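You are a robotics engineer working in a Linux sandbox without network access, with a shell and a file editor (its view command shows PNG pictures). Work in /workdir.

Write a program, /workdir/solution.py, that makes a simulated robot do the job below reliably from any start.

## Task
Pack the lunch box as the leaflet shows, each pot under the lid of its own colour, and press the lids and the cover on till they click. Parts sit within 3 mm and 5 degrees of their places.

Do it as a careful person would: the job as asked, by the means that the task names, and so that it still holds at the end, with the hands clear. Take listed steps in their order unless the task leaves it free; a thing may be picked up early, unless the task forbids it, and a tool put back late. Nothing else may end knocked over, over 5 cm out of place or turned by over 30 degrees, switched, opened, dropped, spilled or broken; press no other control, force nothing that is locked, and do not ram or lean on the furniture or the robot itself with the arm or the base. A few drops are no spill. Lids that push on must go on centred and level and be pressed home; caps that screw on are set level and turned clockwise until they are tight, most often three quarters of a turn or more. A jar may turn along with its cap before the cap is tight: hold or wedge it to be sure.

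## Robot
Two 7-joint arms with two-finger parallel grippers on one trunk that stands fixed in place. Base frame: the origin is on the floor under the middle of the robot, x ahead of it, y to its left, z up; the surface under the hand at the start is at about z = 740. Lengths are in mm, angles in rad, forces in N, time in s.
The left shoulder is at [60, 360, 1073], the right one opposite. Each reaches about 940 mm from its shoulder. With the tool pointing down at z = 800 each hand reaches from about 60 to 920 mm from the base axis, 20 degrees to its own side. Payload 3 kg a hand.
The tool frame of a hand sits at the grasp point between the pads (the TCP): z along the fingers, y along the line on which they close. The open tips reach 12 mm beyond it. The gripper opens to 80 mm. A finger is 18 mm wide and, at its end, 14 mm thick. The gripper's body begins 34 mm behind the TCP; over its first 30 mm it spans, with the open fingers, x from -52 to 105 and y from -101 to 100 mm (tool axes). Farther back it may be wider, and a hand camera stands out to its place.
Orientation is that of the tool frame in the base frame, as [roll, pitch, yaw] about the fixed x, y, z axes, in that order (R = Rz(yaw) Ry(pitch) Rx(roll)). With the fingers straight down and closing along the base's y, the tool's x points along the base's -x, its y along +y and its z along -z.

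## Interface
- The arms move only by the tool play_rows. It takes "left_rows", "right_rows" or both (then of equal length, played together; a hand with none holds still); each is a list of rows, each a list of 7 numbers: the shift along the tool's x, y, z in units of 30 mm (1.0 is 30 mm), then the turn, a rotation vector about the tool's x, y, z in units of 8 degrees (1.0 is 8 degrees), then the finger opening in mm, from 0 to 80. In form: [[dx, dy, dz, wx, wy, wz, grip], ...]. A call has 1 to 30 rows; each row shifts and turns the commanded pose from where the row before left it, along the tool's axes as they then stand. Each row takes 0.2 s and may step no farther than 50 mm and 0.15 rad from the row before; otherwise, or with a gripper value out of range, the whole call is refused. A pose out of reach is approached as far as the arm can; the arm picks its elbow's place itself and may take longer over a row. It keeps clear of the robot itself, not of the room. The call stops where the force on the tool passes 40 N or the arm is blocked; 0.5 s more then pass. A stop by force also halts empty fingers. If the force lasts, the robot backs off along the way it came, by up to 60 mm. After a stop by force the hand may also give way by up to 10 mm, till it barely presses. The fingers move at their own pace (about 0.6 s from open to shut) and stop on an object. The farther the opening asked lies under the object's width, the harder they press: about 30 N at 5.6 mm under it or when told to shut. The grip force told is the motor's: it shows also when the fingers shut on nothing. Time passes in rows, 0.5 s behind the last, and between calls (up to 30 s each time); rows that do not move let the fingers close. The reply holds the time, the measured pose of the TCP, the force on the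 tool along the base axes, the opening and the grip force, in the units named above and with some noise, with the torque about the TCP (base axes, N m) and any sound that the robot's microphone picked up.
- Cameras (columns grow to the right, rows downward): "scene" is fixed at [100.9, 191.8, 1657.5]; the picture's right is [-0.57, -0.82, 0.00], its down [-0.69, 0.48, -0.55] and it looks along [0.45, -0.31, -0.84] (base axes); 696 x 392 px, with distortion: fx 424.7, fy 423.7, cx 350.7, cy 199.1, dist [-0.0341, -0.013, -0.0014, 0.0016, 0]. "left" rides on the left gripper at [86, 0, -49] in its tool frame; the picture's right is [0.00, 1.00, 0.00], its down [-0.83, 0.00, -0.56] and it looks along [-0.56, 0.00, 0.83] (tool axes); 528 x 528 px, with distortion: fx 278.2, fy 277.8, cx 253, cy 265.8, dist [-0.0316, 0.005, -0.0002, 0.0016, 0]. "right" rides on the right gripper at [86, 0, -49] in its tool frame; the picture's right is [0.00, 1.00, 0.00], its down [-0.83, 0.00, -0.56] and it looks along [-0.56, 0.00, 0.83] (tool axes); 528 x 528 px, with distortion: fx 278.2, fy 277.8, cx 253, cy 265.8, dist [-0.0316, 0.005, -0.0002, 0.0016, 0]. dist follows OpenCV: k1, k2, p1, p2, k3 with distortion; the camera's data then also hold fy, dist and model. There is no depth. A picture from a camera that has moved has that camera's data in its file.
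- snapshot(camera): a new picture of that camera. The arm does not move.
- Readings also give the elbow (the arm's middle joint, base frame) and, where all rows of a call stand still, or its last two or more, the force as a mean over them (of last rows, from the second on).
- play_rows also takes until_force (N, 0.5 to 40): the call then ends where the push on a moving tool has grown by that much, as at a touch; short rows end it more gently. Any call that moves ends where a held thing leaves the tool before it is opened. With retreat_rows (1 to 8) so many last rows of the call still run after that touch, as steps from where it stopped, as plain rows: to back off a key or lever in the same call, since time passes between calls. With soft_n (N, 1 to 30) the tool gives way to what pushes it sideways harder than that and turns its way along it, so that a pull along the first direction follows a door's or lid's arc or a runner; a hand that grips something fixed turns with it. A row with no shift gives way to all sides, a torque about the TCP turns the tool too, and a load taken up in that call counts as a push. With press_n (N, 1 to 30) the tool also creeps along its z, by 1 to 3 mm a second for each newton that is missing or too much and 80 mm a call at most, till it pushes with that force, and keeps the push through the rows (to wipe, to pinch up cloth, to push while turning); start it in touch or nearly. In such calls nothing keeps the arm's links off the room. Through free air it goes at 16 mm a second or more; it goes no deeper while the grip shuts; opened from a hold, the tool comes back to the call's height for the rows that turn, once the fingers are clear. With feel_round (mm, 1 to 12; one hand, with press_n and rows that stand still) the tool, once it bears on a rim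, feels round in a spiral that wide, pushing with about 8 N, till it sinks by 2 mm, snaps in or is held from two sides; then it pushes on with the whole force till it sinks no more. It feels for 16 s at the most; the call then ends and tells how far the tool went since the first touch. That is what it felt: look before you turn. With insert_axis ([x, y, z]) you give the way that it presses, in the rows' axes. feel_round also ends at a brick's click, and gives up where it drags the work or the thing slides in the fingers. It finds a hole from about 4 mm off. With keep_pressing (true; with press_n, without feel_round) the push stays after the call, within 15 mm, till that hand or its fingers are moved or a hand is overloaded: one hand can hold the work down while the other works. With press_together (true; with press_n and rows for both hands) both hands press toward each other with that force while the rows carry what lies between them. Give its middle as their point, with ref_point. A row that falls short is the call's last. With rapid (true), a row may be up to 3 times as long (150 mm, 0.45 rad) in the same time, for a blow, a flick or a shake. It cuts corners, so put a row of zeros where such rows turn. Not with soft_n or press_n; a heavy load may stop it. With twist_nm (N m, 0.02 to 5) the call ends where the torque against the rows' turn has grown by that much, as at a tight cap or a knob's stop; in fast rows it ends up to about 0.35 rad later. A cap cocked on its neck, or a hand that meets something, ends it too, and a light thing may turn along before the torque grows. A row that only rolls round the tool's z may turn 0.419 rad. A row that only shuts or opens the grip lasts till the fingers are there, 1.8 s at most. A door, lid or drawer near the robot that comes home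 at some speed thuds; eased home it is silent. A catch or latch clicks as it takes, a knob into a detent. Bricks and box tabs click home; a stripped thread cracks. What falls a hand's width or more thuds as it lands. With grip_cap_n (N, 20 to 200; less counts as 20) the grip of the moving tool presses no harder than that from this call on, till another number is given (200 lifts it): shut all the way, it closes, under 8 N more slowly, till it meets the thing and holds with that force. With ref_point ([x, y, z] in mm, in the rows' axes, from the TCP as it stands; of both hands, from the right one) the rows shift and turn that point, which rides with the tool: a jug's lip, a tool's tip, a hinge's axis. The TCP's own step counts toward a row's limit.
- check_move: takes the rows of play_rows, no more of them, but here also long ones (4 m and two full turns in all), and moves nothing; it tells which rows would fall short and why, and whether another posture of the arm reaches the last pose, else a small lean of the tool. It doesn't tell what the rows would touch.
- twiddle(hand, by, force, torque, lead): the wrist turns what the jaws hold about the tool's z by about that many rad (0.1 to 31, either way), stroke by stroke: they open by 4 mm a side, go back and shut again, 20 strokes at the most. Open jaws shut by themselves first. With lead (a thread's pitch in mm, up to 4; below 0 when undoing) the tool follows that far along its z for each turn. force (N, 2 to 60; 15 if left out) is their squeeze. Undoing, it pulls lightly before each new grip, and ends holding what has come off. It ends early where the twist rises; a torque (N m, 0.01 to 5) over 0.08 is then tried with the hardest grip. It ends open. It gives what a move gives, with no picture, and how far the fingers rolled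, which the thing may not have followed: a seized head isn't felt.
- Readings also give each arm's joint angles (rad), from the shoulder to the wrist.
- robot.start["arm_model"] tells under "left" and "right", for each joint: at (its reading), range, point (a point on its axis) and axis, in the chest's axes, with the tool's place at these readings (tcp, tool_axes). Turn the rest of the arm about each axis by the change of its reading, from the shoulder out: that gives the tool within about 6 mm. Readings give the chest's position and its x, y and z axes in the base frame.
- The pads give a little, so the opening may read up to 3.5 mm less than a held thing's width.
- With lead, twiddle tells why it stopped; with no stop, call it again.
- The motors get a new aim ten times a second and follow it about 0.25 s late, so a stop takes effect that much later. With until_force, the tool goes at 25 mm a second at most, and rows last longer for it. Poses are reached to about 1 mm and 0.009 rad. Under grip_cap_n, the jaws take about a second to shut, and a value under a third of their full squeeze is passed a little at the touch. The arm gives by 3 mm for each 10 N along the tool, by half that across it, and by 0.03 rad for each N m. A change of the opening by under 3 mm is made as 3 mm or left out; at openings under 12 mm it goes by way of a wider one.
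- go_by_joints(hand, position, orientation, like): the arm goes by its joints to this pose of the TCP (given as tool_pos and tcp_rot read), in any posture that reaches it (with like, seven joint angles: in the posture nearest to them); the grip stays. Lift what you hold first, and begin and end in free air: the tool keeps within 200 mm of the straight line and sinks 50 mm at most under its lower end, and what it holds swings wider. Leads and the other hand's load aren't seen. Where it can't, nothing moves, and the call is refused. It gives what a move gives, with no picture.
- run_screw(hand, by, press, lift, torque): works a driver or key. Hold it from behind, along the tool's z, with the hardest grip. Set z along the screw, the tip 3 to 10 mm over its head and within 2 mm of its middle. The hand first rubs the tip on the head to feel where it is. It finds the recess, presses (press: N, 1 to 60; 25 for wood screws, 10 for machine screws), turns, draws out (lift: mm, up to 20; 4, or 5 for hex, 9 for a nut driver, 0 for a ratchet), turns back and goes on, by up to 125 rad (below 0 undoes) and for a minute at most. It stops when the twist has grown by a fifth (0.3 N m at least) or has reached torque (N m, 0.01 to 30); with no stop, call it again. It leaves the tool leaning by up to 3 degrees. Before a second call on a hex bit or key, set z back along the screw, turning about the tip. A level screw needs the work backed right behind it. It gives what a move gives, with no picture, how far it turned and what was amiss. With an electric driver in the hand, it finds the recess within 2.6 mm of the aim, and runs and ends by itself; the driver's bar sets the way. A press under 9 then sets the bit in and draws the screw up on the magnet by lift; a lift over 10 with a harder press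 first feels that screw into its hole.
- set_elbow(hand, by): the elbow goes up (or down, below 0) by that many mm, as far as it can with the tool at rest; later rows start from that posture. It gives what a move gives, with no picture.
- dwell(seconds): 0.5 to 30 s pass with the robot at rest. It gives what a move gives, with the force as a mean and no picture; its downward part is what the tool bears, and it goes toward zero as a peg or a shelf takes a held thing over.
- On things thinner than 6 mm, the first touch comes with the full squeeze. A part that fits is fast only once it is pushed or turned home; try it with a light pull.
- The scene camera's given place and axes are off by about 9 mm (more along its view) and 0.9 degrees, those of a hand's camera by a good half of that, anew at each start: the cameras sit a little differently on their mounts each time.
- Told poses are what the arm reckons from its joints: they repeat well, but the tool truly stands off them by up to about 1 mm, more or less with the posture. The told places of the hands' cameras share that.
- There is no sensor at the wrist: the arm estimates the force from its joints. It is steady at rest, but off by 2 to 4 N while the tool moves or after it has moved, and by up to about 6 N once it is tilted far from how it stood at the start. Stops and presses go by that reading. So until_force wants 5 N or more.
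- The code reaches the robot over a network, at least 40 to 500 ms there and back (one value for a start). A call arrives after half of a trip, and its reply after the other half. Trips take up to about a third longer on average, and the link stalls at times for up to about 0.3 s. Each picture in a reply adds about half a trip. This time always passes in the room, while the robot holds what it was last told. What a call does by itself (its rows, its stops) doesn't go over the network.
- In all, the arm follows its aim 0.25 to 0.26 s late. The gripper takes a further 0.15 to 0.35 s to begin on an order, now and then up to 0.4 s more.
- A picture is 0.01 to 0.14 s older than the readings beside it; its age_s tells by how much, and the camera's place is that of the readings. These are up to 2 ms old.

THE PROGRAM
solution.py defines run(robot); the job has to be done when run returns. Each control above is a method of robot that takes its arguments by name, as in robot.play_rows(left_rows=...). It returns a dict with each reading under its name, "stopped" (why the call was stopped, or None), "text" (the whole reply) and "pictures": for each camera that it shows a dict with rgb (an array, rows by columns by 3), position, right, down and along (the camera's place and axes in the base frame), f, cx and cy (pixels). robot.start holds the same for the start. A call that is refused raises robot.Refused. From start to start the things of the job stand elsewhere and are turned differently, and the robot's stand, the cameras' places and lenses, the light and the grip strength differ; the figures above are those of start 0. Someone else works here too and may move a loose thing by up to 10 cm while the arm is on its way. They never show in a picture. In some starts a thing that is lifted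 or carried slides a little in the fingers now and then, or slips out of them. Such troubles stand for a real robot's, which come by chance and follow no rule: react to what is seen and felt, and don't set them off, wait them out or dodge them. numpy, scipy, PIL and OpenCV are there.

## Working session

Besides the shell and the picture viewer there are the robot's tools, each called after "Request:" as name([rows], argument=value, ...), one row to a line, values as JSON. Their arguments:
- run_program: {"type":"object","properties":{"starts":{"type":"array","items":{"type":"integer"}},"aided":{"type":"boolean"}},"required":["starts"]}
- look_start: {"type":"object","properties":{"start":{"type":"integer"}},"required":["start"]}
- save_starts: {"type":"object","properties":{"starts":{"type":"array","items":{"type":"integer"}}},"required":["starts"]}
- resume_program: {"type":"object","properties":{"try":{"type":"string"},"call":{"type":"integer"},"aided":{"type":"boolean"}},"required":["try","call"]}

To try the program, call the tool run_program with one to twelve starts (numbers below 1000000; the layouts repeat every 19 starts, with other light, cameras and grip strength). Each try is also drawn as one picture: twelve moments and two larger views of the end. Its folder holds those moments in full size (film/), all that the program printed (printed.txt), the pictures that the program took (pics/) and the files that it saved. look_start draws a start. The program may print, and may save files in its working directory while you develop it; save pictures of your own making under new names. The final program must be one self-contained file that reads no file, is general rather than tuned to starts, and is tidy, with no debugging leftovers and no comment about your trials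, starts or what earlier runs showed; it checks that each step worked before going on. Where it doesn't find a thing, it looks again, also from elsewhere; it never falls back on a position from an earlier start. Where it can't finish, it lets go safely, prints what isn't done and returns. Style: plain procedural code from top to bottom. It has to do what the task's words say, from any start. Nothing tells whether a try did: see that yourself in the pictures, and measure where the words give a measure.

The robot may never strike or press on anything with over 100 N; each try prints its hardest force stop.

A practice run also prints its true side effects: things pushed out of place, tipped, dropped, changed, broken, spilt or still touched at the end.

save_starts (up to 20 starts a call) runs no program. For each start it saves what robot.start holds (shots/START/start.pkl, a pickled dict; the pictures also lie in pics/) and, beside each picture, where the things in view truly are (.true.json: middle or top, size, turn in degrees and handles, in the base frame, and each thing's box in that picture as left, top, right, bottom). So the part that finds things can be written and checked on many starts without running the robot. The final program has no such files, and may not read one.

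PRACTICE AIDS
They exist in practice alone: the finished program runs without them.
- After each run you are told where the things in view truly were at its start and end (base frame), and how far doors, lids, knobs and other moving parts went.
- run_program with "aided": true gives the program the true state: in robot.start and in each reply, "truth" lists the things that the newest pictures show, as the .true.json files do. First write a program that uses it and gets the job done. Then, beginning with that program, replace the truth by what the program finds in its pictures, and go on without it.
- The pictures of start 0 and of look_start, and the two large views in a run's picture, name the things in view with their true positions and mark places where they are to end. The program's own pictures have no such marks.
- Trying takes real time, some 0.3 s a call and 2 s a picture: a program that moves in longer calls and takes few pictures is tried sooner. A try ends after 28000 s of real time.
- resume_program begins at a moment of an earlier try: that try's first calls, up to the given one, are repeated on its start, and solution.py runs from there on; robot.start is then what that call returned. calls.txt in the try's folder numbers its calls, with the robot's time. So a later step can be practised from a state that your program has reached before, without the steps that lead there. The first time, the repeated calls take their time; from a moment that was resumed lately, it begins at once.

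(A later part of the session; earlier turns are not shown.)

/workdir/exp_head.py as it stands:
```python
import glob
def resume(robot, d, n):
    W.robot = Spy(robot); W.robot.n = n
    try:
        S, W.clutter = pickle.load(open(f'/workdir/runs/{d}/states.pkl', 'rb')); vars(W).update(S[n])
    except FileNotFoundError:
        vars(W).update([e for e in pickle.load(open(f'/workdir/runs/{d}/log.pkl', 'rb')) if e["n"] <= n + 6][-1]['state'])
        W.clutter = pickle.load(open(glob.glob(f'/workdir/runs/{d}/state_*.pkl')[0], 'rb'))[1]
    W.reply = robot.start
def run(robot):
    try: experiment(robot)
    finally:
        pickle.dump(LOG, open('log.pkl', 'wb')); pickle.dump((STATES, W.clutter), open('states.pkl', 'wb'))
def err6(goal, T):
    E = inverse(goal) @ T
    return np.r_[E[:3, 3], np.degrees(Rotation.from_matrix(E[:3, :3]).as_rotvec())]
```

```bash
cd /workdir && ls && wc -l src/* && cat mk.sh && cat src/1_head.py src/2_motion.py
```

```text
__pycache__
ba.py
col.py
dev_survey.py
dev_tail.py
e1.py
exp.sh
exp_head.py
geo.py
lib0.py
m1.py
m2.py
m3.py
m4.py
m8.npy
mk.sh
ml.py
mont.py
off.py
pics
rep.sh
runs
sh.py
shots
solution.py
src
start0
t1.py
t2.py
t3.py
t4.py
t5.py
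t6.py
t7.py
t8.py
t9.py
tr.py
view
  154 src/1_head.py
  131 src/2_motion.py
  305 src/3_vision.py
  100 src/4_room.py
   90 src/5_looking.py
  234 src/6_handling.py
 1014 total
#!/bin/sh
cd /workdir
for f in src/[0-9]_*.py; do cat $f; printf '\n\n'; done | python3 -c "
import sys,re
s=re.sub(r'\n{4,}','\n\n\n',sys.stdin.read()).rstrip()+'\n'; sys.stdout.write(s)" > solution.py
[ "$1" = final ] || cat ${1:-dev_tail.py} >> solution.py
python3 -m py_compile solution.py
"""Pack the lunch box as its leaflet shows: dividers, pots, lids, ice pack, spoon, cover.

Lengths are in mm and angles in degrees.  A pose is a 4 x 4 matrix in the base frame.  A thing's own frame
sits in the middle of its underside, with x along its length.
"""
from types import SimpleNamespace

import cv2
import numpy as np
from scipy.optimize import least_squares
from scipy.spatial import ConvexHull
from scipy.spatial.transform import Rotation

TABLE = 740.0
HANDS = ("right", "left")
SHOULDER = {"right": np.array([60.0, -360.0, 1073.0]), "left": np.array([60.0, 360.0, 1073.0])}
WRIST_TURN = {"right": (-108.0, 198.0), "left": (-198.0, 108.0)}   # hand's yaw against the arm's bearing
PARKED = {"right": (380.0, -600.0), "left": (380.0, 560.0)}
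HIGH = 1020.0                                                       # above everything on the table
TIP = 12.0                                                          # finger tips beyond the grasp point
CAMERA = np.array([86.0, 0.0, -48.7])                               # nominal place in the tool frame
COLOURS = ("red", "yellow", "green", "blue")

W = SimpleNamespace()                                               # all that is known about robot and table


class Trouble(Exception):
    """A step that cannot be carried through."""


# ---------------------------------------------------------------- poses and solids

def frame(x=0.0, y=0.0, z=0.0, yaw=0.0, pitch=0.0, roll=0.0):
    T = np.eye(4)
    T[:3, :3] = Rotation.from_euler("xyz", [roll, pitch, yaw], degrees=True).as_matrix()
    T[:3, 3] = x, y, z
    return T


def hand_pose(x, y, z, yaw, lean=0.0):
    """Fingers down; the camera looks along the yaw, and a positive lean makes it look more steeply down."""
    return frame(x, y, z, yaw) @ frame(pitch=180.0 + lean)


def shifted(T, dx=0.0, dy=0.0, dz=0.0):
    return frame(dx, dy, dz) @ T


def at_height(T, z):
    return shifted(T, dz=z - T[2, 3])


def apply(T, points):
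    return np.asarray(points, float) @ T[:3, :3].T + T[:3, 3]


def inverse(T):
    return np.linalg.inv(T)


def wrap(angle, period=360.0):
    return (angle + period / 2) % period - period / 2


def heading(T):
    return np.degrees(np.arctan2(-T[0, 1], T[1, 1]))


def slant(T):
    return np.degrees(np.arccos(min(1.0, abs(T[2, 2]))))


def gap(A, B):
    return np.linalg.norm(A[:2, 3] - B[:2, 3])


def solid(points):
    points = np.asarray(points, float)
    return SimpleNamespace(points=points, faces=np.unique(ConvexHull(points).equations.round(6), axis=0))


def block(xs, ys, zs):
    return solid([(x, y, z) for x in xs for y in ys for z in zs])


def rounded(length, width, radius, levels, x=0.0):
    """A block with round corners; levels are pairs of a height and of how far the side is set in there."""
    points = []
    for z, inset in levels:
        for k, (sx, sy) in enumerate(((1, 1), (-1, 1), (-1, -1), (1, -1))):
            for a in np.radians(np.linspace(0, 90, 4) + 90 * k):
                r = max(radius - inset, 0.1)
                points.append((x + sx * (length / 2 - inset - r) + r * np.cos(a),
                               sy * (width / 2 - inset - r) + r * np.sin(a), z))
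    return solid(points)


def turned(levels, x=0.0, stretch=1.0):
    """A round body; levels are pairs of a height and a radius."""
    angles = np.radians(np.arange(0, 360, 9))
    return solid([(x + stretch * r * np.cos(a), r * np.sin(a), z) for z, r in levels for a in angles])


# ---------------------------------------------------------------- the kit and the leaflet's plan

def part(colour, outline, size, seat=None, hold=None, fit=None, rest=0.0, period=180.0, body=None):
    """outline: the solids of that colour; seat: the place in the box; rest: how high above the table it waits;
    period: the turn after which it looks the same (0 for round things)."""
    return SimpleNamespace(colour=colour, outline=outline, body=body or outline, size=size, seat=seat, hold=hold,
                           fit=fit, rest=rest, period=period)


def hold(width, tips, slack, x=0.0):
    """The width between the pads, the height of their tips on the thing and how much they open to let it go."""
    return SimpleNamespace(width=width, tips=tips, slack=slack, x=x)


def way_in(entry, stop, play):
    """Heights in the box of a thing's underside: where it may first touch and where it is let go; its play there."""
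    return SimpleNamespace(entry=entry, stop=stop, play=play)


FLOOR, RIM, FLANGE, CROSS, PARTITION, POCKET = 4.0, 26.0, 17.5, -26.4, 38.9, 65.4
CELLS = {"red": (-59.4, 31.0), "yellow": (6.6, 31.0), "green": (-59.4, -31.0), "blue": (6.6, -31.0)}
HANDLE = rounded(70, 14, 2.5, [(41, 0), (55.2, 0), (57, 1.8)])
KIT = {
    "box": part("teal", [block((-97, 97), (-66.5, 66.5), (15.5, FLANGE)),
                         rounded(187, 126, 5, [(2, 2), (4, 0), (24.8, 0), (RIM, 1.2)])],
                (194, 133, RIM), period=360.0,
                body=[block((-93.5, 93.5), (60, 63), (0, RIM)), block((-93.5, 93.5), (-63, -60), (0, RIM)),
                      block((90.5, 93.5), (-63, 63), (0, RIM)), block((-93.5, -90.5), (-63, 63), (0, RIM)),
                      block((37.6, 40.2), (-63, 63), (0, RIM))]),
    "white divider": part("white", [block((-63.5, 63.5), (-2, 2), (0, 32))], (127, 4, 32),
                          frame(CROSS, 0, FLOOR), hold(4, 18, 10), way_in(RIM, FLOOR, 0.8), rest=4.0),
    "orange divider": part("orange", [block((-59.5, 59.5), (-2, 2), (0, 32))], (119, 4, 32),
                           frame(CROSS, 0, FLOOR, 90), hold(4, 18, 10, x=15), way_in(36, FLOOR, 0.8), rest=4.0),
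}
for _colour in COLOURS:
    KIT[_colour + " pot"] = part(_colour, [turned([(0, 24.0), (37, 24.4), (40, 24.4), (42, 23.0)])], (49, 49, 42),
                                 frame(*CELLS[_colour], FLOOR), hold(49, 33.5, 6), way_in(36, FLOOR, 1.5), period=0.0)
for _colour in COLOURS:
    KIT[_colour + " lid"] = part(_colour, [turned([(0, 27.7), (11, 27.7), (12, 26.8)])], (55.5, 55.5, 12),
                                 frame(*CELLS[_colour], FLOOR + 33), hold(55.5, 2, 5), way_in(46, 38, 1.2), period=0.0)
KIT["ice pack"] = part("ice", [rounded(116, 47, 4, [(0, 4), (1.2, 1.2), (4, 0), (30, 0), (32.8, 1.2), (34, 4)])],
                       (116, 47, 34), frame(POCKET, 0, FLOOR, 90), hold(47, 27, 3), way_in(RIM, 11, 1.2))
KIT["spoon"] = part("white", [rounded(66, 12, 2, [(0, 1.2), (1.2, 0), (10.8, 0), (12, 1.2)], x=-17),
                              turned([(2.5, 8), (5, 11.5), (10, 14.5)], x=31, stretch=1.3)],
                    (100, 29, 12), frame(POCKET, 0, FLOOR + 28, 90), hold(12, 6.5, 6, x=-3), way_in(38, 32, 1.2), period=360.0)
KIT["cover"] = part("teal", [HANDLE], (194, 133, 57), frame(0, 0, FLANGE), hold(14, 44, 14), way_in(RIM, 19, 1.0),
                    body=[HANDLE, block((-97, 97), (-66.5, 66.5), (0, 41))])
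RACK = 12.0                                                         # top of the block in which the dividers wait
STEPS = list(KIT)[1:]


# ---------------------------------------------------------------- moving the arms

def measured(hand):
    """The tool's pose as last read, in the frame that the hand camera's places are told in."""
    T = np.eye(4)
    T[:3, :3] = Rotation.from_euler("xyz", W.reply[hand + "_tcp_rot"]).as_matrix()
    T[:3, 3] = W.reply[hand + "_tool_pos"] - W.reading_offset[hand]
    return T


def opening(hand):
    return W.reply[hand + "_gripper_width"]


def stretch(hand, T):
    """How far the wrist is from the shoulder with the tool at this pose; the arm is straight at 719."""
    flange = T[:3, 3] - 207 * T[:3, 2] - SHOULDER[hand]
    outward = flange - T[:3, 2] * (flange @ T[:3, 2])
    return np.linalg.norm(flange - 88 * outward / np.linalg.norm(outward))


def bearing(hand, T):
    x, y = T[:2, 3] - SHOULDER[hand][:2]
    return np.degrees(np.arctan2(y, x))


def wrist_turn(hand, T):
    middle = np.mean(WRIST_TURN[hand])
    return middle + wrap(heading(T) - bearing(hand, T) - middle)


def in_reach(hand, T, longest=704.0):
    low, high = WRIST_TURN[hand]
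    return 230 < stretch(hand, T) < longest and low < wrist_turn(hand, T) < high


def drawn_in(hand, T, longest=698.0):
    """The pose, moved towards the shoulder as far as it takes to be within reach."""
    inward = SHOULDER[hand][:2] - T[:2, 3]
    while stretch(hand, T) > longest:
        T = shifted(T, *(inward / np.linalg.norm(inward)))
    return T


def between(hand, A, B, step=30.0):
    """Poses from A to B along a straight line; the hand turns the way round that its wrist allows."""
    yaw = wrist_turn(hand, B) + bearing(hand, B) - wrist_turn(hand, A) - bearing(hand, A)
    tilt = Rotation.from_matrix((frame(yaw=yaw) @ A)[:3, :3].T @ B[:3, :3]).as_rotvec()
    turn = abs(np.radians(yaw)) + np.linalg.norm(tilt)
    count = max(1, int(np.ceil(max(np.linalg.norm(B[:3, 3] - A[:3, 3]) / step, turn / 0.14))))
    longest = max(700.0, stretch(hand, A), stretch(hand, B)) + 2
    poses = []
    for t in np.arange(1, count + 1) / count:
        T = frame(yaw=t * yaw) @ A
        T[:3, :3] = T[:3, :3] @ Rotation.from_rotvec(t * tilt).as_matrix()
        T[:3, 3] = (1 - t) * A[:3, 3] + t * B[:3, 3]
        poses.append(drawn_in(hand, T, longest))
    return poses


def play(hand, poses, **options):
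    """Lead the hand through the poses; tells whether it got through without a stop."""
    for first in range(0, len(poses), 30):
        rows = []
        for T in poses[first:first + 30]:
            step = inverse(W.aim[hand]) @ T
            turn = np.degrees(Rotation.from_matrix(step[:3, :3]).as_rotvec())
            rows.append([float(v) for v in (*(step[:3, 3] / 30), *(turn / 8), W.grip[hand])])
            W.aim[hand] = T
        W.reply = W.robot.play_rows(**{hand + "_rows": rows}, **options)
        W.snapped |= "snap" in W.reply["text"] or "click" in W.reply["text"]
        lag = np.linalg.norm(measured(hand)[:3, 3] - W.aim[hand][:3, 3])
        if W.reply["stopped"] or (lag > 4 and not options):
            W.aim[hand] = measured(hand)
            return False
    return True


def move(hand, *targets, step=30.0, **options):
    poses = [W.aim[hand]]
    for T in targets:
        poses += between(hand, poses[-1], T, step)
    return play(hand, poses[1:] + poses[-1:], **options)


def lower(hand, z, force=7.0, step=3.0):
    """Sink straight down to a height, or till something bears the hand; tells whether it got there."""
    drop = measured(hand)[2, 3] - z
    count = max(1, int(np.ceil(drop / step)))
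    return play(hand, [shifted(W.aim[hand], dz=-drop * (k + 1) / count) for k in range(count)], until_force=force)


def rise(hand, by, step=8.0):
    return move(hand, shifted(W.aim[hand], dz=by), step=step)


def line_up(hand, goal, within, point=np.eye(4)):
    """Come down to a pose so that a point of the tool is off by no more than `within`; False at a touch.

    The joints stop a little off their aims each time, so the tool bobs up and down till it stops well.
    """
    aim, wanted = goal, goal @ point
    if not move(hand, shifted(aim, dz=10), step=8, until_force=8):
        return False
    for _ in range(10):
        if not play(hand, [shifted(aim, dz=dz) for dz in (4, 2, 0, 0)], until_force=8):
            return False
        reached = measured(hand) @ point
        shift, turn = wanted[:2, 3] - reached[:2, 3], wrap(heading(wanted) - heading(reached))
        if np.linalg.norm(shift) < within and abs(turn) < 0.8 * within:
            break
        aim = frame(*(wanted[:2, 3] + 0.6 * shift), 0, 0.6 * turn) @ frame(*-wanted[:2, 3]) @ aim
    return True


def set_grip(hand, width):
    W.grip[hand] = float(np.clip(width, 0, 80))
    play(hand, [W.aim[hand]] * 3)


def park(hand):
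    home = hand_pose(*PARKED[hand], HIGH, 0)
    if gap(W.aim[hand], home) > 20:
        move(hand, drawn_in(hand, at_height(W.aim[hand], HIGH)), home)


def take_turn(hand):
    """One arm works at a time; the other one waits out of the way."""
    park("left" if hand == "right" else "right")
```

```bash
cd /workdir && cat src/3_vision.py
```

```text
# ---------------------------------------------------------------- pictures

def snapshot(hand):
    view = make_view(hand, W.robot.snapshot(camera=hand)["pictures"][hand], opening(hand))
    W.reading_offset[hand] += 0.5 * (measured(hand)[:3, 3] - view.tool[:3, 3])
    return view


def make_view(hand, picture, width):
    told = np.eye(4)
    u, _, v = np.linalg.svd(np.column_stack([picture["right"], picture["down"], picture["along"]]))
    told[:3, :3], told[:3, 3] = u @ v, picture["position"]
    lens = np.array([[picture["f"], 0, picture["cx"]], [0, picture.get("fy", picture["f"]), picture["cy"]], [0, 0, 1]])
    return SimpleNamespace(hand=hand, told=told, lens=lens, dist=np.array(picture.get("dist", [0.0] * 5), float),
                           rgb=picture["rgb"], tool=told @ inverse(NOMINAL_MOUNT), opening=width)


NOMINAL_MOUNT = frame(*CAMERA, 90, 0, -34.2)


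def camera(view, mount=None):
    return view.told @ (W.mount[view.hand] if mount is None else mount)


def project(view, points, mount=None):
    """Pixels of points; those that are not ahead of the camera land far outside the picture."""
    q = apply(inverse(camera(view, mount)), points)
    depth = np.maximum(q[..., 2], 0.6 * np.hypot(q[..., 0], q[..., 1]) + 1e-6)
    x, y = q[..., 0] / depth, q[..., 1] / depth
    k1, k2, p1, p2, k3 = view.dist
    r = x * x + y * y
    g = 1 + r * (k1 + r * (k2 + r * k3))
    return np.stack([view.lens[0, 0] * (x * g + 2 * p1 * x * y + p2 * (r + 2 * x * x)) + view.lens[0, 2],
                     view.lens[1, 1] * (y * g + p1 * (r + 2 * y * y) + 2 * p2 * x * y) + view.lens[1, 2]], -1)


def on_plane(view, pixels, z):
    flat = cv2.undistortPoints(np.array(pixels, float).reshape(-1, 1, 2), view.lens, view.dist)[:, 0]
    eye = camera(view)
    rays = np.column_stack([flat, np.ones(len(flat))]) @ eye[:3, :3].T
    return eye[:3, 3] + rays * ((z - eye[2, 3]) / np.minimum(rays[:, 2], -0.05))[:, None]


def square(size):
    return np.ones((size, size), np.uint8)


def band(x, low, high, soft):
    return np.clip(np.minimum(x - low, high - x) / soft + 0.5, 0, 1)


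HUES = {"teal": (155, 31, 20, 0.1), "ice": (194, 18, 12, 0.12), "blue": (232, 26, 8, 0.22), "green": (102, 32, 16, 0.4),
        "red": (0, 17, 8, 0.4), "yellow": (46, 13, 4, 0.63), "orange": (20, 10, 4, 0.66)}   # hue, spread, blur, paleness


def likeness(view, rgb, colour):
    """How well pixels match a colour, from 0 to 1: one answer for each way in which that colour may show."""
    balanced = rgb.astype(np.float32) * W.balance[view.hand] / 255
    h, s, v = np.moveaxis(cv2.cvtColor(balanced, cv2.COLOR_RGB2HSV), -1, 0)
    pale = band(s, -1, 0.32, 0.1)
    if colour == "white":
        return [pale * band(v, 0.4, 9, 0.1)]
    if colour == "table":
        wood = band(h, 24, 46, 2) * band(s, 0.36, 0.66, 0.02)
        mat = band(h, 60, 102, 2) * band(s, 0.2, 0.48, 0.02)
        return [np.maximum(wood, mat) * band(v, 0.15, 9, 0.02)]
    middle, spread, soft, faint = HUES[colour]
    hue = band(wrap(h - middle), -spread, spread, soft)
    if colour == "yellow":                                           # in glare it pales, but towards lemon
        s = s + 0.012 * (h - 44)
    pure = hue * band(s, faint, 9, 0.1)
    return [pure, np.maximum(hue, pale)] if colour in ("ice", "blue") else [pure]   # the wood's glow turns blue grey


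def white_balance(views):
    """Gains that give the table's wood its usual hue."""
    pixels = np.concatenate([view.rgb[:330:4, ::4].reshape(-1, 3) for view in views]).astype(np.float32)
    h, s, _ = cv2.cvtColor(pixels[None] / 255, cv2.COLOR_RGB2HSV)[0].T
    wood = pixels[(h > 20) & (h < 50) & (s > 0.28) & (s < 0.65)]
    return np.array([1.225, 1.0, 0.662], np.float32) / np.median(wood / wood[:, 1:2], axis=0)


def sample(image, pixels):
    pixels = pixels.astype(np.float32)
    return cv2.remap(image, pixels[..., 0], pixels[..., 1], cv2.INTER_LINEAR)


def in_picture(view, pixels):
    rows, columns = view.rgb.shape[:2]
    return (pixels > 5).all(-1) & (pixels[..., 0] < columns - 6) & (pixels[..., 1] < rows - 50)


# ---------------------------------------------------------------- fitting the outlines of things

def fingers(width, margin=1.5):
    """The fingers as solids in the tool frame."""
    solids = []
    for side in (1, -1):
        sections = ((TIP + margin, 0, 14), (-6, 0, 14), (-36, 0, 28))
        for pair in (sections[:2], sections[1:]):
            solids.append(solid([(x * (10 + margin), side * (width / 2 + y), z) for z, inner, outer in pair
                                 for x in (-1, 1) for y in (inner - margin, outer + margin)]))
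    return solids


def crosses(eye, points, T, shape, far):
    """Whether the sight line to each point meets a convex solid before the share `far` of its length."""
    back = inverse(T)
    eye = apply(back, eye)
    start = shape.faces[:, :3] @ eye + shape.faces[:, 3]
    slope = (apply(back, points) - eye) @ shape.faces[:, :3].T
    t = -start / np.where(abs(slope) < 1e-9, 1e-9, slope)
    enter = np.where(slope < 0, t, 0).max(1)
    return enter < np.minimum(np.where(slope >= 0, t, np.inf).min(1), far)


def hidden(view, points, ignore=()):
    """Whether points lie behind the fingers or behind other things."""
    eye = camera(view)[:3, 3]
    screens = [(view.tool, shape) for shape in fingers(view.opening)]
    for name, T in W.things.items():
        if name not in ignore:
            screens += [(T, shape) for shape in KIT[name].body]
    if W.held and W.held.hand == view.hand and W.held.name not in ignore:
        screens += [(view.tool @ W.held.pose, shape) for shape in KIT[W.held.name].body]
    return np.any([crosses(eye, points, T, shape, 0.99) for T, shape in screens], axis=0)


def outline(view, name, T, spacing=3.0):
    """Points on the visible outline of a thing, in its own frame, and the way the outline runs there."""
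    eye = camera(view)
    shapes = KIT[name].outline
    if KIT[name].rest and name not in W.packed and not (W.held and W.held.name == name):
        shapes = [solid(np.maximum(shape.points, (-np.inf, -np.inf, RACK - KIT[name].rest))) for shape in shapes]
    points, runs = [np.zeros((0, 3))], [np.zeros((0, 3))]
    for shape in shapes:
        q = apply(inverse(eye) @ T, shape.points)
        if q[:, 2].min() < 10:
            continue
        flat = view.lens[0, 0] * q[:, :2] / q[:, 2:]
        a = cv2.convexHull(flat.astype(np.float32), returnPoints=False)[:, 0]
        b = np.roll(a, -1)
        ends = np.concatenate([[0], np.cumsum(np.linalg.norm(flat[b] - flat[a], axis=1))])
        along = np.arange(spacing / 2, min(ends[-1], 6000), spacing)
        k = np.searchsorted(ends, along) - 1
        t = (along - ends[k]) / (ends[k + 1] - ends[k])
        t = t * q[a[k], 2] / (t * q[a[k], 2] + (1 - t) * q[b[k], 2])
        run = shape.points[b[k]] - shape.points[a[k]]
        p = shape.points[a[k]] + run * t[:, None]
        keep = in_picture(view, project(view, apply(T, p)))
        for other in shapes:
            if other is not shape:
                keep &= ~crosses(eye[:3, 3], apply(T, p), T, other, np.inf)
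        points.append(p[keep])
        runs.append((run / np.linalg.norm(run, axis=1)[:, None])[keep])
    points, runs = np.concatenate(points), np.concatenate(runs)
    keep = ~hidden(view, apply(T, points), ignore=(name,))
    return points[keep], runs[keep]


def find_edges(view, name, T, reach):
    """Search across the expected outline for the place where the thing's colour ends."""
    points, runs = outline(view, name, T)
    edges = SimpleNamespace(view=view, expected=len(points), points=points, pixels=np.zeros((0, 2)),
                            normals=np.zeros((0, 2)))
    if not len(points):
        return edges
    pixels = project(view, apply(T, points))
    tangents = project(view, apply(T, points + 0.01 * runs)) - pixels
    tangents /= np.linalg.norm(tangents, axis=1)[:, None] + 1e-12
    normals = np.column_stack([tangents[:, 1], -tangents[:, 0]])
    offsets = np.arange(-reach - 4, reach + 4.1, 0.5)
    image = view.rgb.astype(np.float32)
    profile = np.mean([sample(image, (pixels + k * tangents)[:, None] + normals[:, None] * offsets[:, None])
                       for k in (-1, 0, 1)], axis=0)
    drop = np.max([np.maximum(match[:, :-10], match[:, 3:-7]) - np.minimum(match[:, 10:], match[:, 7:-3])
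                   for match in likeness(view, profile, KIT[name].colour)], axis=0)
    drop = np.pad(drop, ((0, 0), (5, 5)))
    slope = np.pad(np.linalg.norm(profile[:, 2:] - profile[:, :-2], axis=2), ((0, 0), (1, 1)))
    peak = (slope >= np.roll(slope, 1, 1)) & (slope > np.roll(slope, -1, 1)) & (abs(offsets) <= reach)
    merit = peak * (drop > 0.4) * (slope > 5) * drop * np.sqrt(slope) * np.exp(-0.5 * (offsets / reach) ** 2)
    found = merit.max(1) > 0
    best = merit.argmax(1)[found]
    before, top, after = (slope[found][np.arange(len(best)), best + k] for k in (-1, 0, 1))
    offset = offsets[best] + 0.25 * (before - after) / np.minimum(before - 2 * top + after, -1e-6)
    edges.points, edges.normals = points[found], normals[found]
    edges.pixels = pixels[found] + normals[found] * offset[:, None]
    return edges


def misfit(edges, T, mount=None):
    return ((project(edges.view, apply(T, edges.points), mount) - edges.pixels) * edges.normals).sum(1)


def support(views, name, T, within=1.5):
    """The share of the expected outline that the pictures show, and the number of points expected."""
    found = [find_edges(view, name, T, within + 1) for view in views]
    expected = sum(edges.expected for edges in found)
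    return sum((abs(misfit(edges, T)) < within).sum() for edges in found) / max(expected, 1), expected


def fit(views, name, T, reaches=(12, 6, 3, 2), free=None):
    """Move a pose till the thing's outline lies on the edges in the pictures.

    free names the ways in which it may move, in its own frame; by default it slides and turns on its support.
    """
    free = free or (("x", "y", "yaw") if KIT[name].period else ("x", "y"))
    for reach in reaches:
        found = [find_edges(view, name, T, reach) for view in views]
        if sum(len(edges.points) for edges in found) < 12:
            break

        def errors(x):
            moved = T @ frame(**dict(zip(free, x)))
            return np.concatenate([misfit(edges, moved) + x[-1] for edges in found] + [0.1 * x[:-1], 4 * x[-1:]])

        x = least_squares(errors, np.zeros(len(free) + 1), loss="cauchy", f_scale=reach / 4, xtol=1e-3, ftol=1e-4).x
        T = T @ frame(**dict(zip(free, x)))
    return T


# ---------------------------------------------------------------- finding things

def guesses(view, name):
    """Rough poses from the patches of the thing's colour that have about its size."""
    thing = KIT[name]
    points = np.concatenate([shape.points for shape in thing.outline])
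    length, width, height = np.ptp(points, axis=0)
    contours = []
    for match in likeness(view, view.rgb, thing.colour):
        mask = cv2.morphologyEx((match > 0.5).astype(np.uint8), cv2.MORPH_CLOSE, square(5))
        contours += cv2.findContours(mask, cv2.RETR_LIST, cv2.CHAIN_APPROX_SIMPLE)[0]
    for contour in contours:
        if cv2.arcLength(contour, True) < 50:
            continue
        level = TABLE + thing.rest + points[:, 2].mean()
        spots = on_plane(view, contour[:, 0], level)[:, :2].astype(np.float32)
        (x, y), (a, b), yaw = cv2.minAreaRect(spots)
        if a < b:
            a, b, yaw = b, a, yaw + 90
        if 0.7 * length < a < 1.15 * length + 1.5 * height and 0.6 * width < b < 1.15 * width + 1.5 * height:
            for flip in ((0, 180) if name == "spoon" else (0,)):
                yield frame(x, y, TABLE + thing.rest, yaw + flip)


def box_way_round(views, T):
    """Of the two ways the box may lie, the one that has its partition where the pictures show it."""
    def contrast(pose):
        total = 0.0
        for view in views:
            lines = np.array([[(PARTITION + dx, y, RIM) for y in range(-50, 51, 5)] for dx in (-3.5, 0, 3.5)])
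            pixels = project(view, apply(pose, lines))
            if in_picture(view, pixels).all():
                before, top, after = np.median(sample(view.rgb, pixels)[..., 1], axis=1)
                total += abs(top - before) + abs(top - after)
        return total
    return max((T, T @ frame(yaw=180)), key=contrast)


def detect(views, name, within=2.0):
    """The pose of a thing on the table that the pictures support best, or None."""
    best, best_share, tried = None, 0.5, []
    for view in views:
        for T in guesses(view, name):
            if any(gap(T, old) < 5 and abs(wrap(heading(T) - heading(old), KIT[name].period or 1)) < 5 for old in tried):
                continue
            T = fit([view], name, T, (12, 6, 3))
            if support([view], name, T)[0] > 0.45:
                T = fit(views, name, T, (5, 3))
                share, expected = support(views, name, T, within)
                tried.append(T)
                if share > best_share and expected > 40:
                    best, best_share = T, share
    if name == "box" and best is not None:
        best = box_way_round(views, best)
    return best


def fit_mount(hand, views, T, reaches, turning):
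    """Fit the camera's seat on the hand, its shift alone or its turn too, together with the box's pose."""
    for reach in reaches:
        found = [find_edges(view, "box", T, reach) for view in views]

        def changed(x):
            return W.mount[hand] @ frame(*x[:3], *(turning * x[3:6])), T @ frame(x[6], x[7], turning * x[8], x[9])

        def errors(x):
            mount, pose = changed(x)
            return np.concatenate([misfit(edges, pose, mount) + x[10] for edges in found]
                                  + [0.1 * x[:3], x[3:6], 4 * x[8:9], 4 * x[10:]])

        x = least_squares(errors, np.zeros(11), loss="soft_l1", f_scale=reach / 6, xtol=1e-4, ftol=1e-5).x
        W.mount[hand], T = changed(x)
    return at_height(T, TABLE)


def calibrate(hand, far, close, box):
    """Calibrate a hand camera on the box; tells whether the close views agree.

    The last word on the camera's place goes to the views with the fingers straight down, as they are at work.
    """
    W.mount[hand] = np.eye(4)
    box = fit_mount(hand, far + close, box, (14, 7, 4, 2, 2), turning=True)
    W.things["box"] = fit_mount(hand, [view for view in close if slant(view.tool) < 5], box, (3, 2), turning=False)
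    return all(support([view], "box", W.things["box"], 2.5)[0] > 0.6 for view in close)
```

```bash
cd /workdir && cat src/4_room.py src/5_looking.py
```

```text
# ---------------------------------------------------------------- room for the hand

CELL, CORNER, TALL = 6.0, np.array([150.0, -850.0]), 250.0
GRID = CORNER + CELL * np.moveaxis(np.mgrid[:170, :250], 0, -1)


def paint(image, spots, value):
    cv2.fillConvexPoly(image, cv2.convexHull(np.round(spots).astype(np.int32)), float(value))


def map_clutter(views):
    """How high other things may stand: space is free where a picture sees the table or the kit through it."""
    masks = []
    for view in views:
        table = (likeness(view, cv2.GaussianBlur(view.rgb, (3, 3), 0), "table")[0] > 0.5).astype(np.uint8)
        kit = np.zeros_like(table)
        for name, T in W.things.items():
            corners = np.concatenate([shape.points for shape in KIT[name].body + KIT[name].outline])
            paint(kit, project(view, apply(T, corners)), 1)
        _, labels, stats, _ = cv2.connectedComponentsWithStats(table | cv2.dilate(kit, square(9)), connectivity=4)
        clear = ((labels > 0) & (stats[labels, cv2.CC_STAT_AREA] > 5000)).astype(np.uint8)
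        masks.append(cv2.erode(cv2.dilate(clear, square(5)), square(9)))
    heights = np.zeros(GRID.shape[:2], np.float32)
    standing = np.ones(heights.shape, bool)
    for z in range(0, 120, 8):
        points = np.column_stack([GRID[standing], np.full(standing.sum(), TABLE + z)])
        seen, free = np.zeros((2, len(points)), bool)
        for view, mask in zip(views, masks):
            pixels = project(view, points)
            inside = in_picture(view, pixels)
            columns, rows = pixels[inside].round().astype(int).T
            free[inside] |= mask[rows, columns] > 0
            seen |= inside & ~hidden(view, points, ignore=KIT)
        standing[standing] = seen & ~free
        heights[standing] = z + 8
    return np.where(heights > 110, TALL, heights)


def height_map(ignore=()):
    """The heights of the clutter and of the kit above the table, with a margin all round."""
    heights = W.clutter.copy()
    for name, T in W.things.items():
        for shape in KIT[name].body if name not in ignore else ():
            layer, points = np.zeros_like(heights), apply(T, shape.points)
            paint(layer, ((points[:, :2] - CORNER) / CELL)[:, ::-1], points[:, 2].max() - TABLE)
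            heights = np.maximum(heights, layer)
    return cv2.dilate(heights, square(3))


def sheet(xs, ys, z):
    """Points that cover a rectangle."""
    spans = [np.linspace(low, high, int((high - low) / 9) + 2) for low, high in (xs, ys)]
    return np.array([(x, y, z) for x in spans[0] for y in spans[1]])


HAND_BODY = np.concatenate([sheet((-32, 32), (-102, 102), -34), sheet((-52, -32), (-45, 45), -34),
                            sheet((32, 105), (-30, 30), -34), sheet((-50, 50), (-104, 104), -90)])


def finger_tips(width):
    return np.concatenate([sheet((-9, 9), (width / 2, width / 2 + 14), TIP),
                           sheet((-9, 9), (-width / 2 - 14, -width / 2), TIP)])


def headroom(heights, points):
    """For each point, how far it is above what stands there; a bare table leaves all the room needed."""
    rows, columns = np.clip(((points[:, :2] - CORNER) / CELL).round().astype(int), 0, np.array(heights.shape) - 1).T
    below = heights[rows, columns]
    return np.where(below > 0, points[:, 2] - TABLE - below, 999.0)


def awkwardness(hand, T, width, maps):
    """How much speaks against working with the tool at this pose."""
    if not in_reach(hand, T):
        return np.inf
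    cost = 0.05 * max(0, stretch(hand, T) - 640) + 0.01 * abs(wrist_turn(hand, T) - np.mean(WRIST_TURN[hand]))
    for heights, weight in zip(maps, (1.0, 0.1)):
        cost += weight * 2 * np.clip(8 - headroom(heights, apply(T, HAND_BODY)).min(), 0, 50)
        if width:
            cost += weight * 10 * np.clip(3 - headroom(heights, apply(T, finger_tips(width))).min(), 0, 10)
    return cost + 0.5 * slant(T)


def room_maps(name):
    heights = height_map(ignore=(name,))
    return heights, cv2.dilate(heights, square(5))


def travel(hand, target):
    """Up, across and down, no higher than it takes to clear everything."""
    points = [HAND_BODY, finger_tips(W.grip[hand])]
    if W.held and W.held.hand == hand:
        length, width, _ = KIT[W.held.name].size
        points.append(apply(W.held.pose, sheet((-length / 2, length / 2), (-width / 2, width / 2), 0)))
    points, heights, start = np.concatenate(points), np.maximum(height_map(), 35), W.aim[hand]
    level = max(start[2, 3], target[2, 3])
    for T in between(hand, start, target, 12):
        level = max(level, min(HIGH, T[2, 3] + 22 - headroom(heights, apply(T, points)).min()))
    legs = (drawn_in(hand, at_height(start, level)), drawn_in(hand, at_height(target, level)), target)
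    return all(move(hand, T) for T in legs)
# ---------------------------------------------------------------- looking round

SURVEY = {"left": ((540, 200, 25), (760, 200, 15), (760, -30, 15)),
          "right": ((760, -170, 15), (760, -450, 15), (540, -450, 25), (540, -130, 25))}


def survey(shift=(0, 0)):
    """Pictures of the whole table from above."""
    views = []
    for hand, spots in SURVEY.items():
        take_turn(hand)
        move(hand, drawn_in(hand, at_height(W.aim[hand], HIGH)))
        for x, y, lean in spots:
            move(hand, drawn_in(hand, hand_pose(x + shift[0], y + shift[1], HIGH, 0, lean)))
            views.append(snapshot(hand))
    return views


def circle_box(hand):
    """Pictures of the box from all sides."""
    take_turn(hand)
    box, views = W.things["box"], []
    for turn, lean in ((-90, 0), (-90, 28), (0, 0), (90, 0), (90, 28), (180, 0)):
        yaw = bearing(hand, box) + (turn if hand == "right" else -turn)
        pose = frame(*box[:2, 3], TABLE + 120, yaw) @ hand_pose(1.6 * lean, 0, -lean / 3, 0, lean)
        travel(hand, drawn_in(hand, pose))
        views.append(snapshot(hand))
    return views


def get_bearings():
    """Find the box, calibrate both hand cameras on it, then find the parts and map what else is there."""
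    for shift in ((0, 0), (-50, 60), (30, -70), (-80, -40)):
        W.things = {}
        views = survey(shift)
        W.balance = {hand: white_balance([view for view in views if view.hand == hand]) for hand in HANDS}
        box = detect([view for view in views if view.hand == "right"], "box", within=4)
        if box is None:
            continue
        W.things["box"], W.clutter = box, map_clutter(views)
        close = {hand: circle_box(hand) for hand in HANDS}
        if all(calibrate(hand, [view for view in views if view.hand == hand], close[hand], box) for hand in HANDS):
            break
    else:
        raise Trouble("the box was not found")
    for name in STEPS:
        T = detect(views, name)
        if T is not None:
            W.things[name] = T
    W.clutter = map_clutter(views + close["right"] + close["left"])


def move_box(T):
    """Note a new pose of the box; what is packed goes with it."""
    change = T @ inverse(W.things["box"])
    for name in ["box"] + W.packed:
        W.things[name] = change @ W.things[name]


def spot(view, name):
    """Correct a thing's pose from one picture; tells whether it is there."""
    T = fit([view], name, W.things[name])
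    share, expected = support([view], name, T)
    if share < 0.5 or expected < 30:
        return False
    if name == "box":
        move_box(T)
    else:
        W.things[name] = T
    return True


def search(hand, name):
    """Find a thing that is not where it was: first from above its old place, then all over the table."""
    old, T = W.things.get(name), None
    if old is not None:
        views = []
        for turn in (0, 60):
            travel(hand, drawn_in(hand, hand_pose(*old[:2, 3], TABLE + 220, bearing(hand, old) + turn, 15)))
            views.append(snapshot(hand))
        T = detect(views, name)
    for shift in ((0, 0), (-60, 70)):
        if T is None:
            T = detect(survey(shift), name)
    if T is None:
        raise Trouble(f"the {name} was not found")
    if name == "box":
        move_box(T)
    else:
        W.things[name] = T
```

```bash
cd /workdir && cat src/6_handling.py; cat dev_tail.py; cat rep.sh exp.sh
```

```text
# ---------------------------------------------------------------- choosing how to take hold

def grasp_pose(name, side=0.0, lean=0.0):
    """The tool's pose in the frame of the thing it holds; leaning fingers hold with their lower corners."""
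    grip = KIT[name].hold
    return hand_pose(grip.x, 0, grip.tips + lean / 20, side, lean) @ frame(x=min(lean, 18) / 3, z=-TIP)


def turns(name, round_turns):
    """The turns that leave a thing the same."""
    period = KIT[name].period
    return np.arange(0, 360, period) if period else round_turns


def best_pose(hand, poses, grasp, width, maps):
    """Of some poses of a thing, the one that the hand works at most easily, with its cost."""
    return min(((awkwardness(hand, T @ grasp, width, maps), T) for T in poses), key=lambda pair: pair[0])


def seats(name):
    """Round things are held across their cell's diagonal, where the fingers have room."""
    return [W.things["box"] @ KIT[name].seat @ frame(yaw=turn) for turn in turns(name, (45, 135, 225, 315))]


def best_way(name, source, goals, leans=(0,), goal_width=0):
    """The hand and grasp that take a thing most easily from where it is to one of the goals."""
    maps, ways = room_maps(name), []
    sources = [source @ frame(yaw=turn) for turn in turns(name, range(0, 360, 15))]
    for hand in HANDS:
        for side in (0, 180) if KIT[name].period == 360 else (0,):
            for lean in leans:
                grasp = grasp_pose(name, side, lean)
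                taking, start = best_pose(hand, sources, grasp, KIT[name].hold.width + 12, maps)
                putting, goal = best_pose(hand, goals, grasp, goal_width, maps)
                ways.append(SimpleNamespace(cost=taking + putting + (hand == "left"), hand=hand, grasp=grasp,
                                            start=start, goal=goal))
    return min(ways, key=lambda way: way.cost)


def free_places(name):
    """Poses on bare table between the arms, nearest to the middle first."""
    room = CELL * cv2.distanceTransform((height_map(ignore=(name,)) == 0).astype(np.uint8), cv2.DIST_L2, 5)
    spots = GRID[::4, ::4][(room > np.hypot(*KIT[name].size[:2]) / 2 + 20)[::4, ::4]]
    spots = spots[spots[:, 0] > 400]
    nearest = np.argsort(np.linalg.norm(spots - (520, -80), axis=1))[:6]
    return [frame(x, y, TABLE, yaw) for x, y in spots[nearest] for yaw in range(0, 360, 30)]


def choose_way(name):
    """Straight into the box if one hand can do that with ease, else first to a place where it can."""
    way = best_way(name, W.things[name], seats(name))
    way.ferry = False
    if way.cost > 25 and not KIT[name].rest:
        ferry = best_way(name, W.things[name], free_places(name), (0, 12, 24, 36), KIT[name].hold.width + 8)
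        ferry.ferry = True
        way = ferry if ferry.cost + 15 < way.cost else way
    if not np.isfinite(way.cost):
        raise Trouble(f"the {name} is out of reach")
    return way


# ---------------------------------------------------------------- taking and putting

NUDGES = ((0, 0, 0), (0, 0, 0), (1, 0, 0), (-1, 0, 0), (0, 1, 0), (0, -1, 0), (0, 0, 0.7), (0, 0, -0.7),
          (1, 1, 0), (-1, -1, 0), (1, -1, 0), (-1, 1, 0))            # x, y and yaw, in units of a thing's play


def depth(name):
    """How far the fingers reach down past a thing's top."""
    return KIT[name].size[2] - KIT[name].hold.tips


def take(name, way):
    """Grasp a thing and lift it; tells whether it is in the hand."""
    hand, width = way.hand, KIT[name].hold.width
    take_turn(hand)
    W.things[name], W.grip[hand] = way.start, width + 12
    travel(hand, shifted(way.start @ way.grasp, dz=depth(name) + 28))
    if not spot(snapshot(hand), name):
        search(hand, name)
        return False
    goal = W.things[name] @ way.grasp
    if line_up(hand, shifted(goal, dz=depth(name) + 4), 0.4 if KIT[name].rest else 1.0) and lower(hand, goal[2, 3]):
        set_grip(hand, 0)
        if abs(opening(hand) + 0.7 - width) < 2.5:
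            pose = inverse(measured(hand)) @ W.things.pop(name)
            W.held = SimpleNamespace(name=name, hand=hand, pose=pose)
            rise(hand, 24, step=4)
            return True
        set_grip(hand, width + 12)
    rise(hand, 50)
    return False


def let_go():
    """Open the fingers a little and draw them up past the thing."""
    name, hand = W.held.name, W.held.hand
    T = measured(hand) @ W.held.pose
    W.things[name], W.held = frame(*T[:3, 3], heading(T)), None
    set_grip(hand, KIT[name].hold.width + KIT[name].hold.slack)
    rise(hand, depth(name) + 14, step=4)


def still_held(view):
    """Correct the pose of the held thing from a picture; tells whether it is still in the hand."""
    name, hand = W.held.name, W.held.hand
    if opening(hand) < KIT[name].hold.width - 3:
        W.things[name], W.held = at_height(view.tool @ W.held.pose, TABLE), None
        return False
    T = fit([view], name, view.tool @ W.held.pose, (8, 4, 2, 2))
    W.held.pose = inverse(view.tool) @ T
    return True


def put_down(pose):
    """Set the held thing down on the table."""
    name, hand = W.held.name, W.held.hand
    travel(hand, shifted(pose, dz=20) @ inverse(W.held.pose))
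    if still_held(snapshot(hand)):
        goal = pose @ inverse(W.held.pose)
        line_up(hand, shifted(goal, dz=12), 0.4 if KIT[name].rest else 3, W.held.pose)
        lower(hand, goal[2, 3] - 2, step=1.5)
        let_go()
        W.things[name] = at_height(W.things[name], pose[2, 3])


def seat_of(name):
    """Where a thing goes, in the box's frame: lids and spoon follow the things that bear them."""
    bearer = "ice pack" if name == "spoon" else name.replace("lid", "pot")
    seat = KIT[name].seat.copy()
    if bearer != name:
        seat[:2, 3] = (inverse(W.things["box"]) @ W.things[bearer])[:2, 3]
    return seat


def insert(name, way):
    """Set the held thing into its seat; tells whether it went all the way down."""
    hand, fit_in = way.hand, KIT[name].fit
    turn = frame(yaw=heading(way.goal) - heading(W.things["box"] @ KIT[name].seat))
    for nudge in NUDGES:
        hover = frame(*W.things["box"][:2, 3], TABLE + 72, heading(W.things["box"] @ KIT[name].seat @ turn))
        travel(hand, drawn_in(hand, hover @ inverse(W.held.pose)))
        view = snapshot(hand)
        if not still_held(view):
            return False
        if name != "cover" and not spot(view, "box"):
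            search(hand, "box")
            continue
        x, y, yaw = fit_in.play * np.array(nudge)
        seat = W.things["box"] @ seat_of(name) @ turn @ frame(x, y, 0, yaw)
        high, entry, stop = (at_height(seat, TABLE + z) @ inverse(W.held.pose) for z in (64, fit_in.entry, fit_in.stop))
        move(hand, high)
        if line_up(hand, shifted(entry, dz=2.5), 0.38 * fit_in.play, W.held.pose):
            lower(hand, stop[2, 3] - 1, step=1.0)
        print(name, "short by", round(measured(hand)[2, 3] - stop[2, 3], 1))
        if measured(hand)[2, 3] < stop[2, 3] + 2.5:
            return True
        move(hand, high, step=6)
    return False


def press_home(hand, name):
    """Press on a lid or on the cover with the shut fingers; tells whether it clicked."""
    top = W.things[name] @ frame(z=KIT[name].size[2])
    goal = hand_pose(*top[:3, 3], heading(W.aim[hand])) @ frame(z=-TIP)
    move(hand, shifted(goal, dz=10))
    set_grip(hand, 0)
    for force in (26, 36):
        if not W.snapped:
            lower(hand, goal[2, 3] - 22, force, step=1.0)
            print(name, "pressed to", round(measured(hand)[2, 3] - TIP - TABLE, 1), force, W.snapped)
    rise(hand, 15)
    return W.snapped


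def look_at_box(hand):
    """A picture of the whole box from above, with its pose brought up to date."""
    take_turn(hand)
    for _ in range(3):
        W.grip[hand] = 80.0
        travel(hand, drawn_in(hand, hand_pose(*W.things["box"][:2, 3], TABLE + 105, heading(W.aim[hand]))))
        view = snapshot(hand)
        if spot(view, "box"):
            return view
        search(hand, "box")
    raise Trouble("the box was lost from sight")


def pack(name):
    for _ in range(7):
        if name not in W.things:
            search("right", name)
        way = choose_way(name)
        if name == "cover":
            look_at_box(way.hand)
        if not take(name, way):
            continue
        if way.ferry:
            put_down(way.goal)
            continue
        W.snapped = False
        if not insert(name, way):
            if W.held:
                put_down(W.things.get(name, way.start))
            continue
        let_go()
        W.packed.append(name)
        if name.endswith(("lid", "cover")):
            press_home(way.hand, name)
        W.things[name] = at_height(W.things[name], TABLE + KIT[name].seat[2, 3])
        old = W.things[name]
        view = look_at_box(way.hand)
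        spot(view, name)
        print("PLACED", name, (inverse(W.things["box"] @ KIT[name].seat) @ W.things[name])[:2, 3])
        if name.endswith("pot"):
            W.things[name] = old
        return
    raise Trouble(f"the {name} could not be packed")


def run(robot):
    W.robot, W.reply, W.held, W.packed, W.snapped = robot, robot.start, None, [], False
    W.reading_offset = {hand: np.zeros(3) for hand in HANDS}
    W.aim = {hand: measured(hand) for hand in HANDS}
    W.grip = {hand: 80.0 for hand in HANDS}
    W.mount = {hand: np.eye(4) for hand in HANDS}
    try:
        get_bearings()
        for name in STEPS:
            pack(name)
    except Trouble as trouble:
        print("Not done:", trouble)
    for hand in HANDS:
        park(hand)


# ================================================================ development logging
import pickle, sys, time, copy, traceback
np.set_printoptions(precision=2, suppress=True, linewidth=200)
LOG = []; TRUTH = {}; STATES = {}
TN = {'box': 'lunch box', 'cover': 'lunch box cover', 'spoon': 'picnic spoon'}
def state():
    return copy.deepcopy({k: v for k, v in vars(W).items() if k not in ('robot', 'reply', 'clutter')})
def tpose(name):
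    t = TRUTH.get(TN.get(name, name))
    if t is None: return None
    return frame(*t['centre'][:2], t['centre'][2], t['yaw'] + (90 if name in ('ice pack', 'spoon') else 0))
def xyt(T): return np.r_[T[:3, 3], heading(T)]
def callers():
    return '>'.join(reversed([f.name for f in traceback.extract_stack()[-8:-2][::-1] if f.name not in ('play', 'run', '_run', 'snapshot', '<module>', '<genexpr>', 'wrapped', '<dictcomp>', '_run_module_as_main', '_run_code', 'main')][:3]))
class Spy:
    def __init__(s, robot): s.r = robot; s.n = 0; s.start = robot.start
    def play_rows(s, **k):
        r = s.r.play_rows(**k); s.n += 1; h = 'left' if 'left_rows' in k else 'right'
        extra = [l[:110] for l in r['text'].split('\n') if not l.startswith(('left', 'right', 't:', 'chest'))]
        print(f"  [{s.n}] {callers()} {h[0]} n={len(k[h+'_rows'])} pos {np.array(r[h+'_tool_pos'])} F {np.array(r[h+'_force'])} w {r[h+'_gripper_width']} {r[h+'_gripper_force']}", *extra)
        STATES[s.n] = state()
        return r
    def snapshot(s, **k):
        r = s.r.snapshot(**k); s.n += 1; h = k['camera']
        for t in r.get('truth') or []: TRUTH[t['name']] = t
        LOG.append(dict(hand=h, n=s.n, tag=callers(), picture=r['pictures'][h], tool=measured(h), width=opening(h), truth=r.get('truth'), state=state()))
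        print(f"  [{s.n}] PIC {len(LOG)-1} {callers()}")
        return r
_spot, _take, _check, _run, _bear = spot, take, still_held, run, get_bearings
def spot(view, name):
    old = W.things[name]; ok = _spot(view, name); T = W.things[name]; t = tpose(name)
    print('SPOT', name, ok, '%.2f/%d' % support([view], name, T), 'change', xyt(inverse(old) @ T), 'err', None if t is None else np.r_[(T - t)[:2, 3], wrap(heading(T) - heading(t), KIT[name].period or 1e-9)])
    return ok
def still_held(view):
    old = W.held.pose; r = _check(view)
    if W.held: print('HOLD', W.held.name, xyt(inverse(old) @ W.held.pose), '%.2f/%d' % support([view], W.held.name, view.tool @ W.held.pose))
    return r
def take(name, way):
    print('TAKE', name, way.hand, 'cost %.1f slant %.0f' % (way.cost, slant(way.grasp)), xyt(way.start), xyt(way.goal))
    return _take(name, way)
def run(robot):
    try: _run(Spy(robot))
    finally:
        pickle.dump(LOG, open('log.pkl', 'wb')); pickle.dump((STATES, W.clutter), open('states.pkl', 'wb'))
#!/bin/sh
# compact report of a run
grep -vE '^  \[' $1/printed.txt | tr -s ' ' | sed 's/ err None//; s/ -\?0\. / /; s/change //' | cut -c1-110
#!/bin/sh
cd /workdir; cat dev_tail.py exp_head.py $1 > /tmp/tail.py; ./mk.sh /tmp/tail.py
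```

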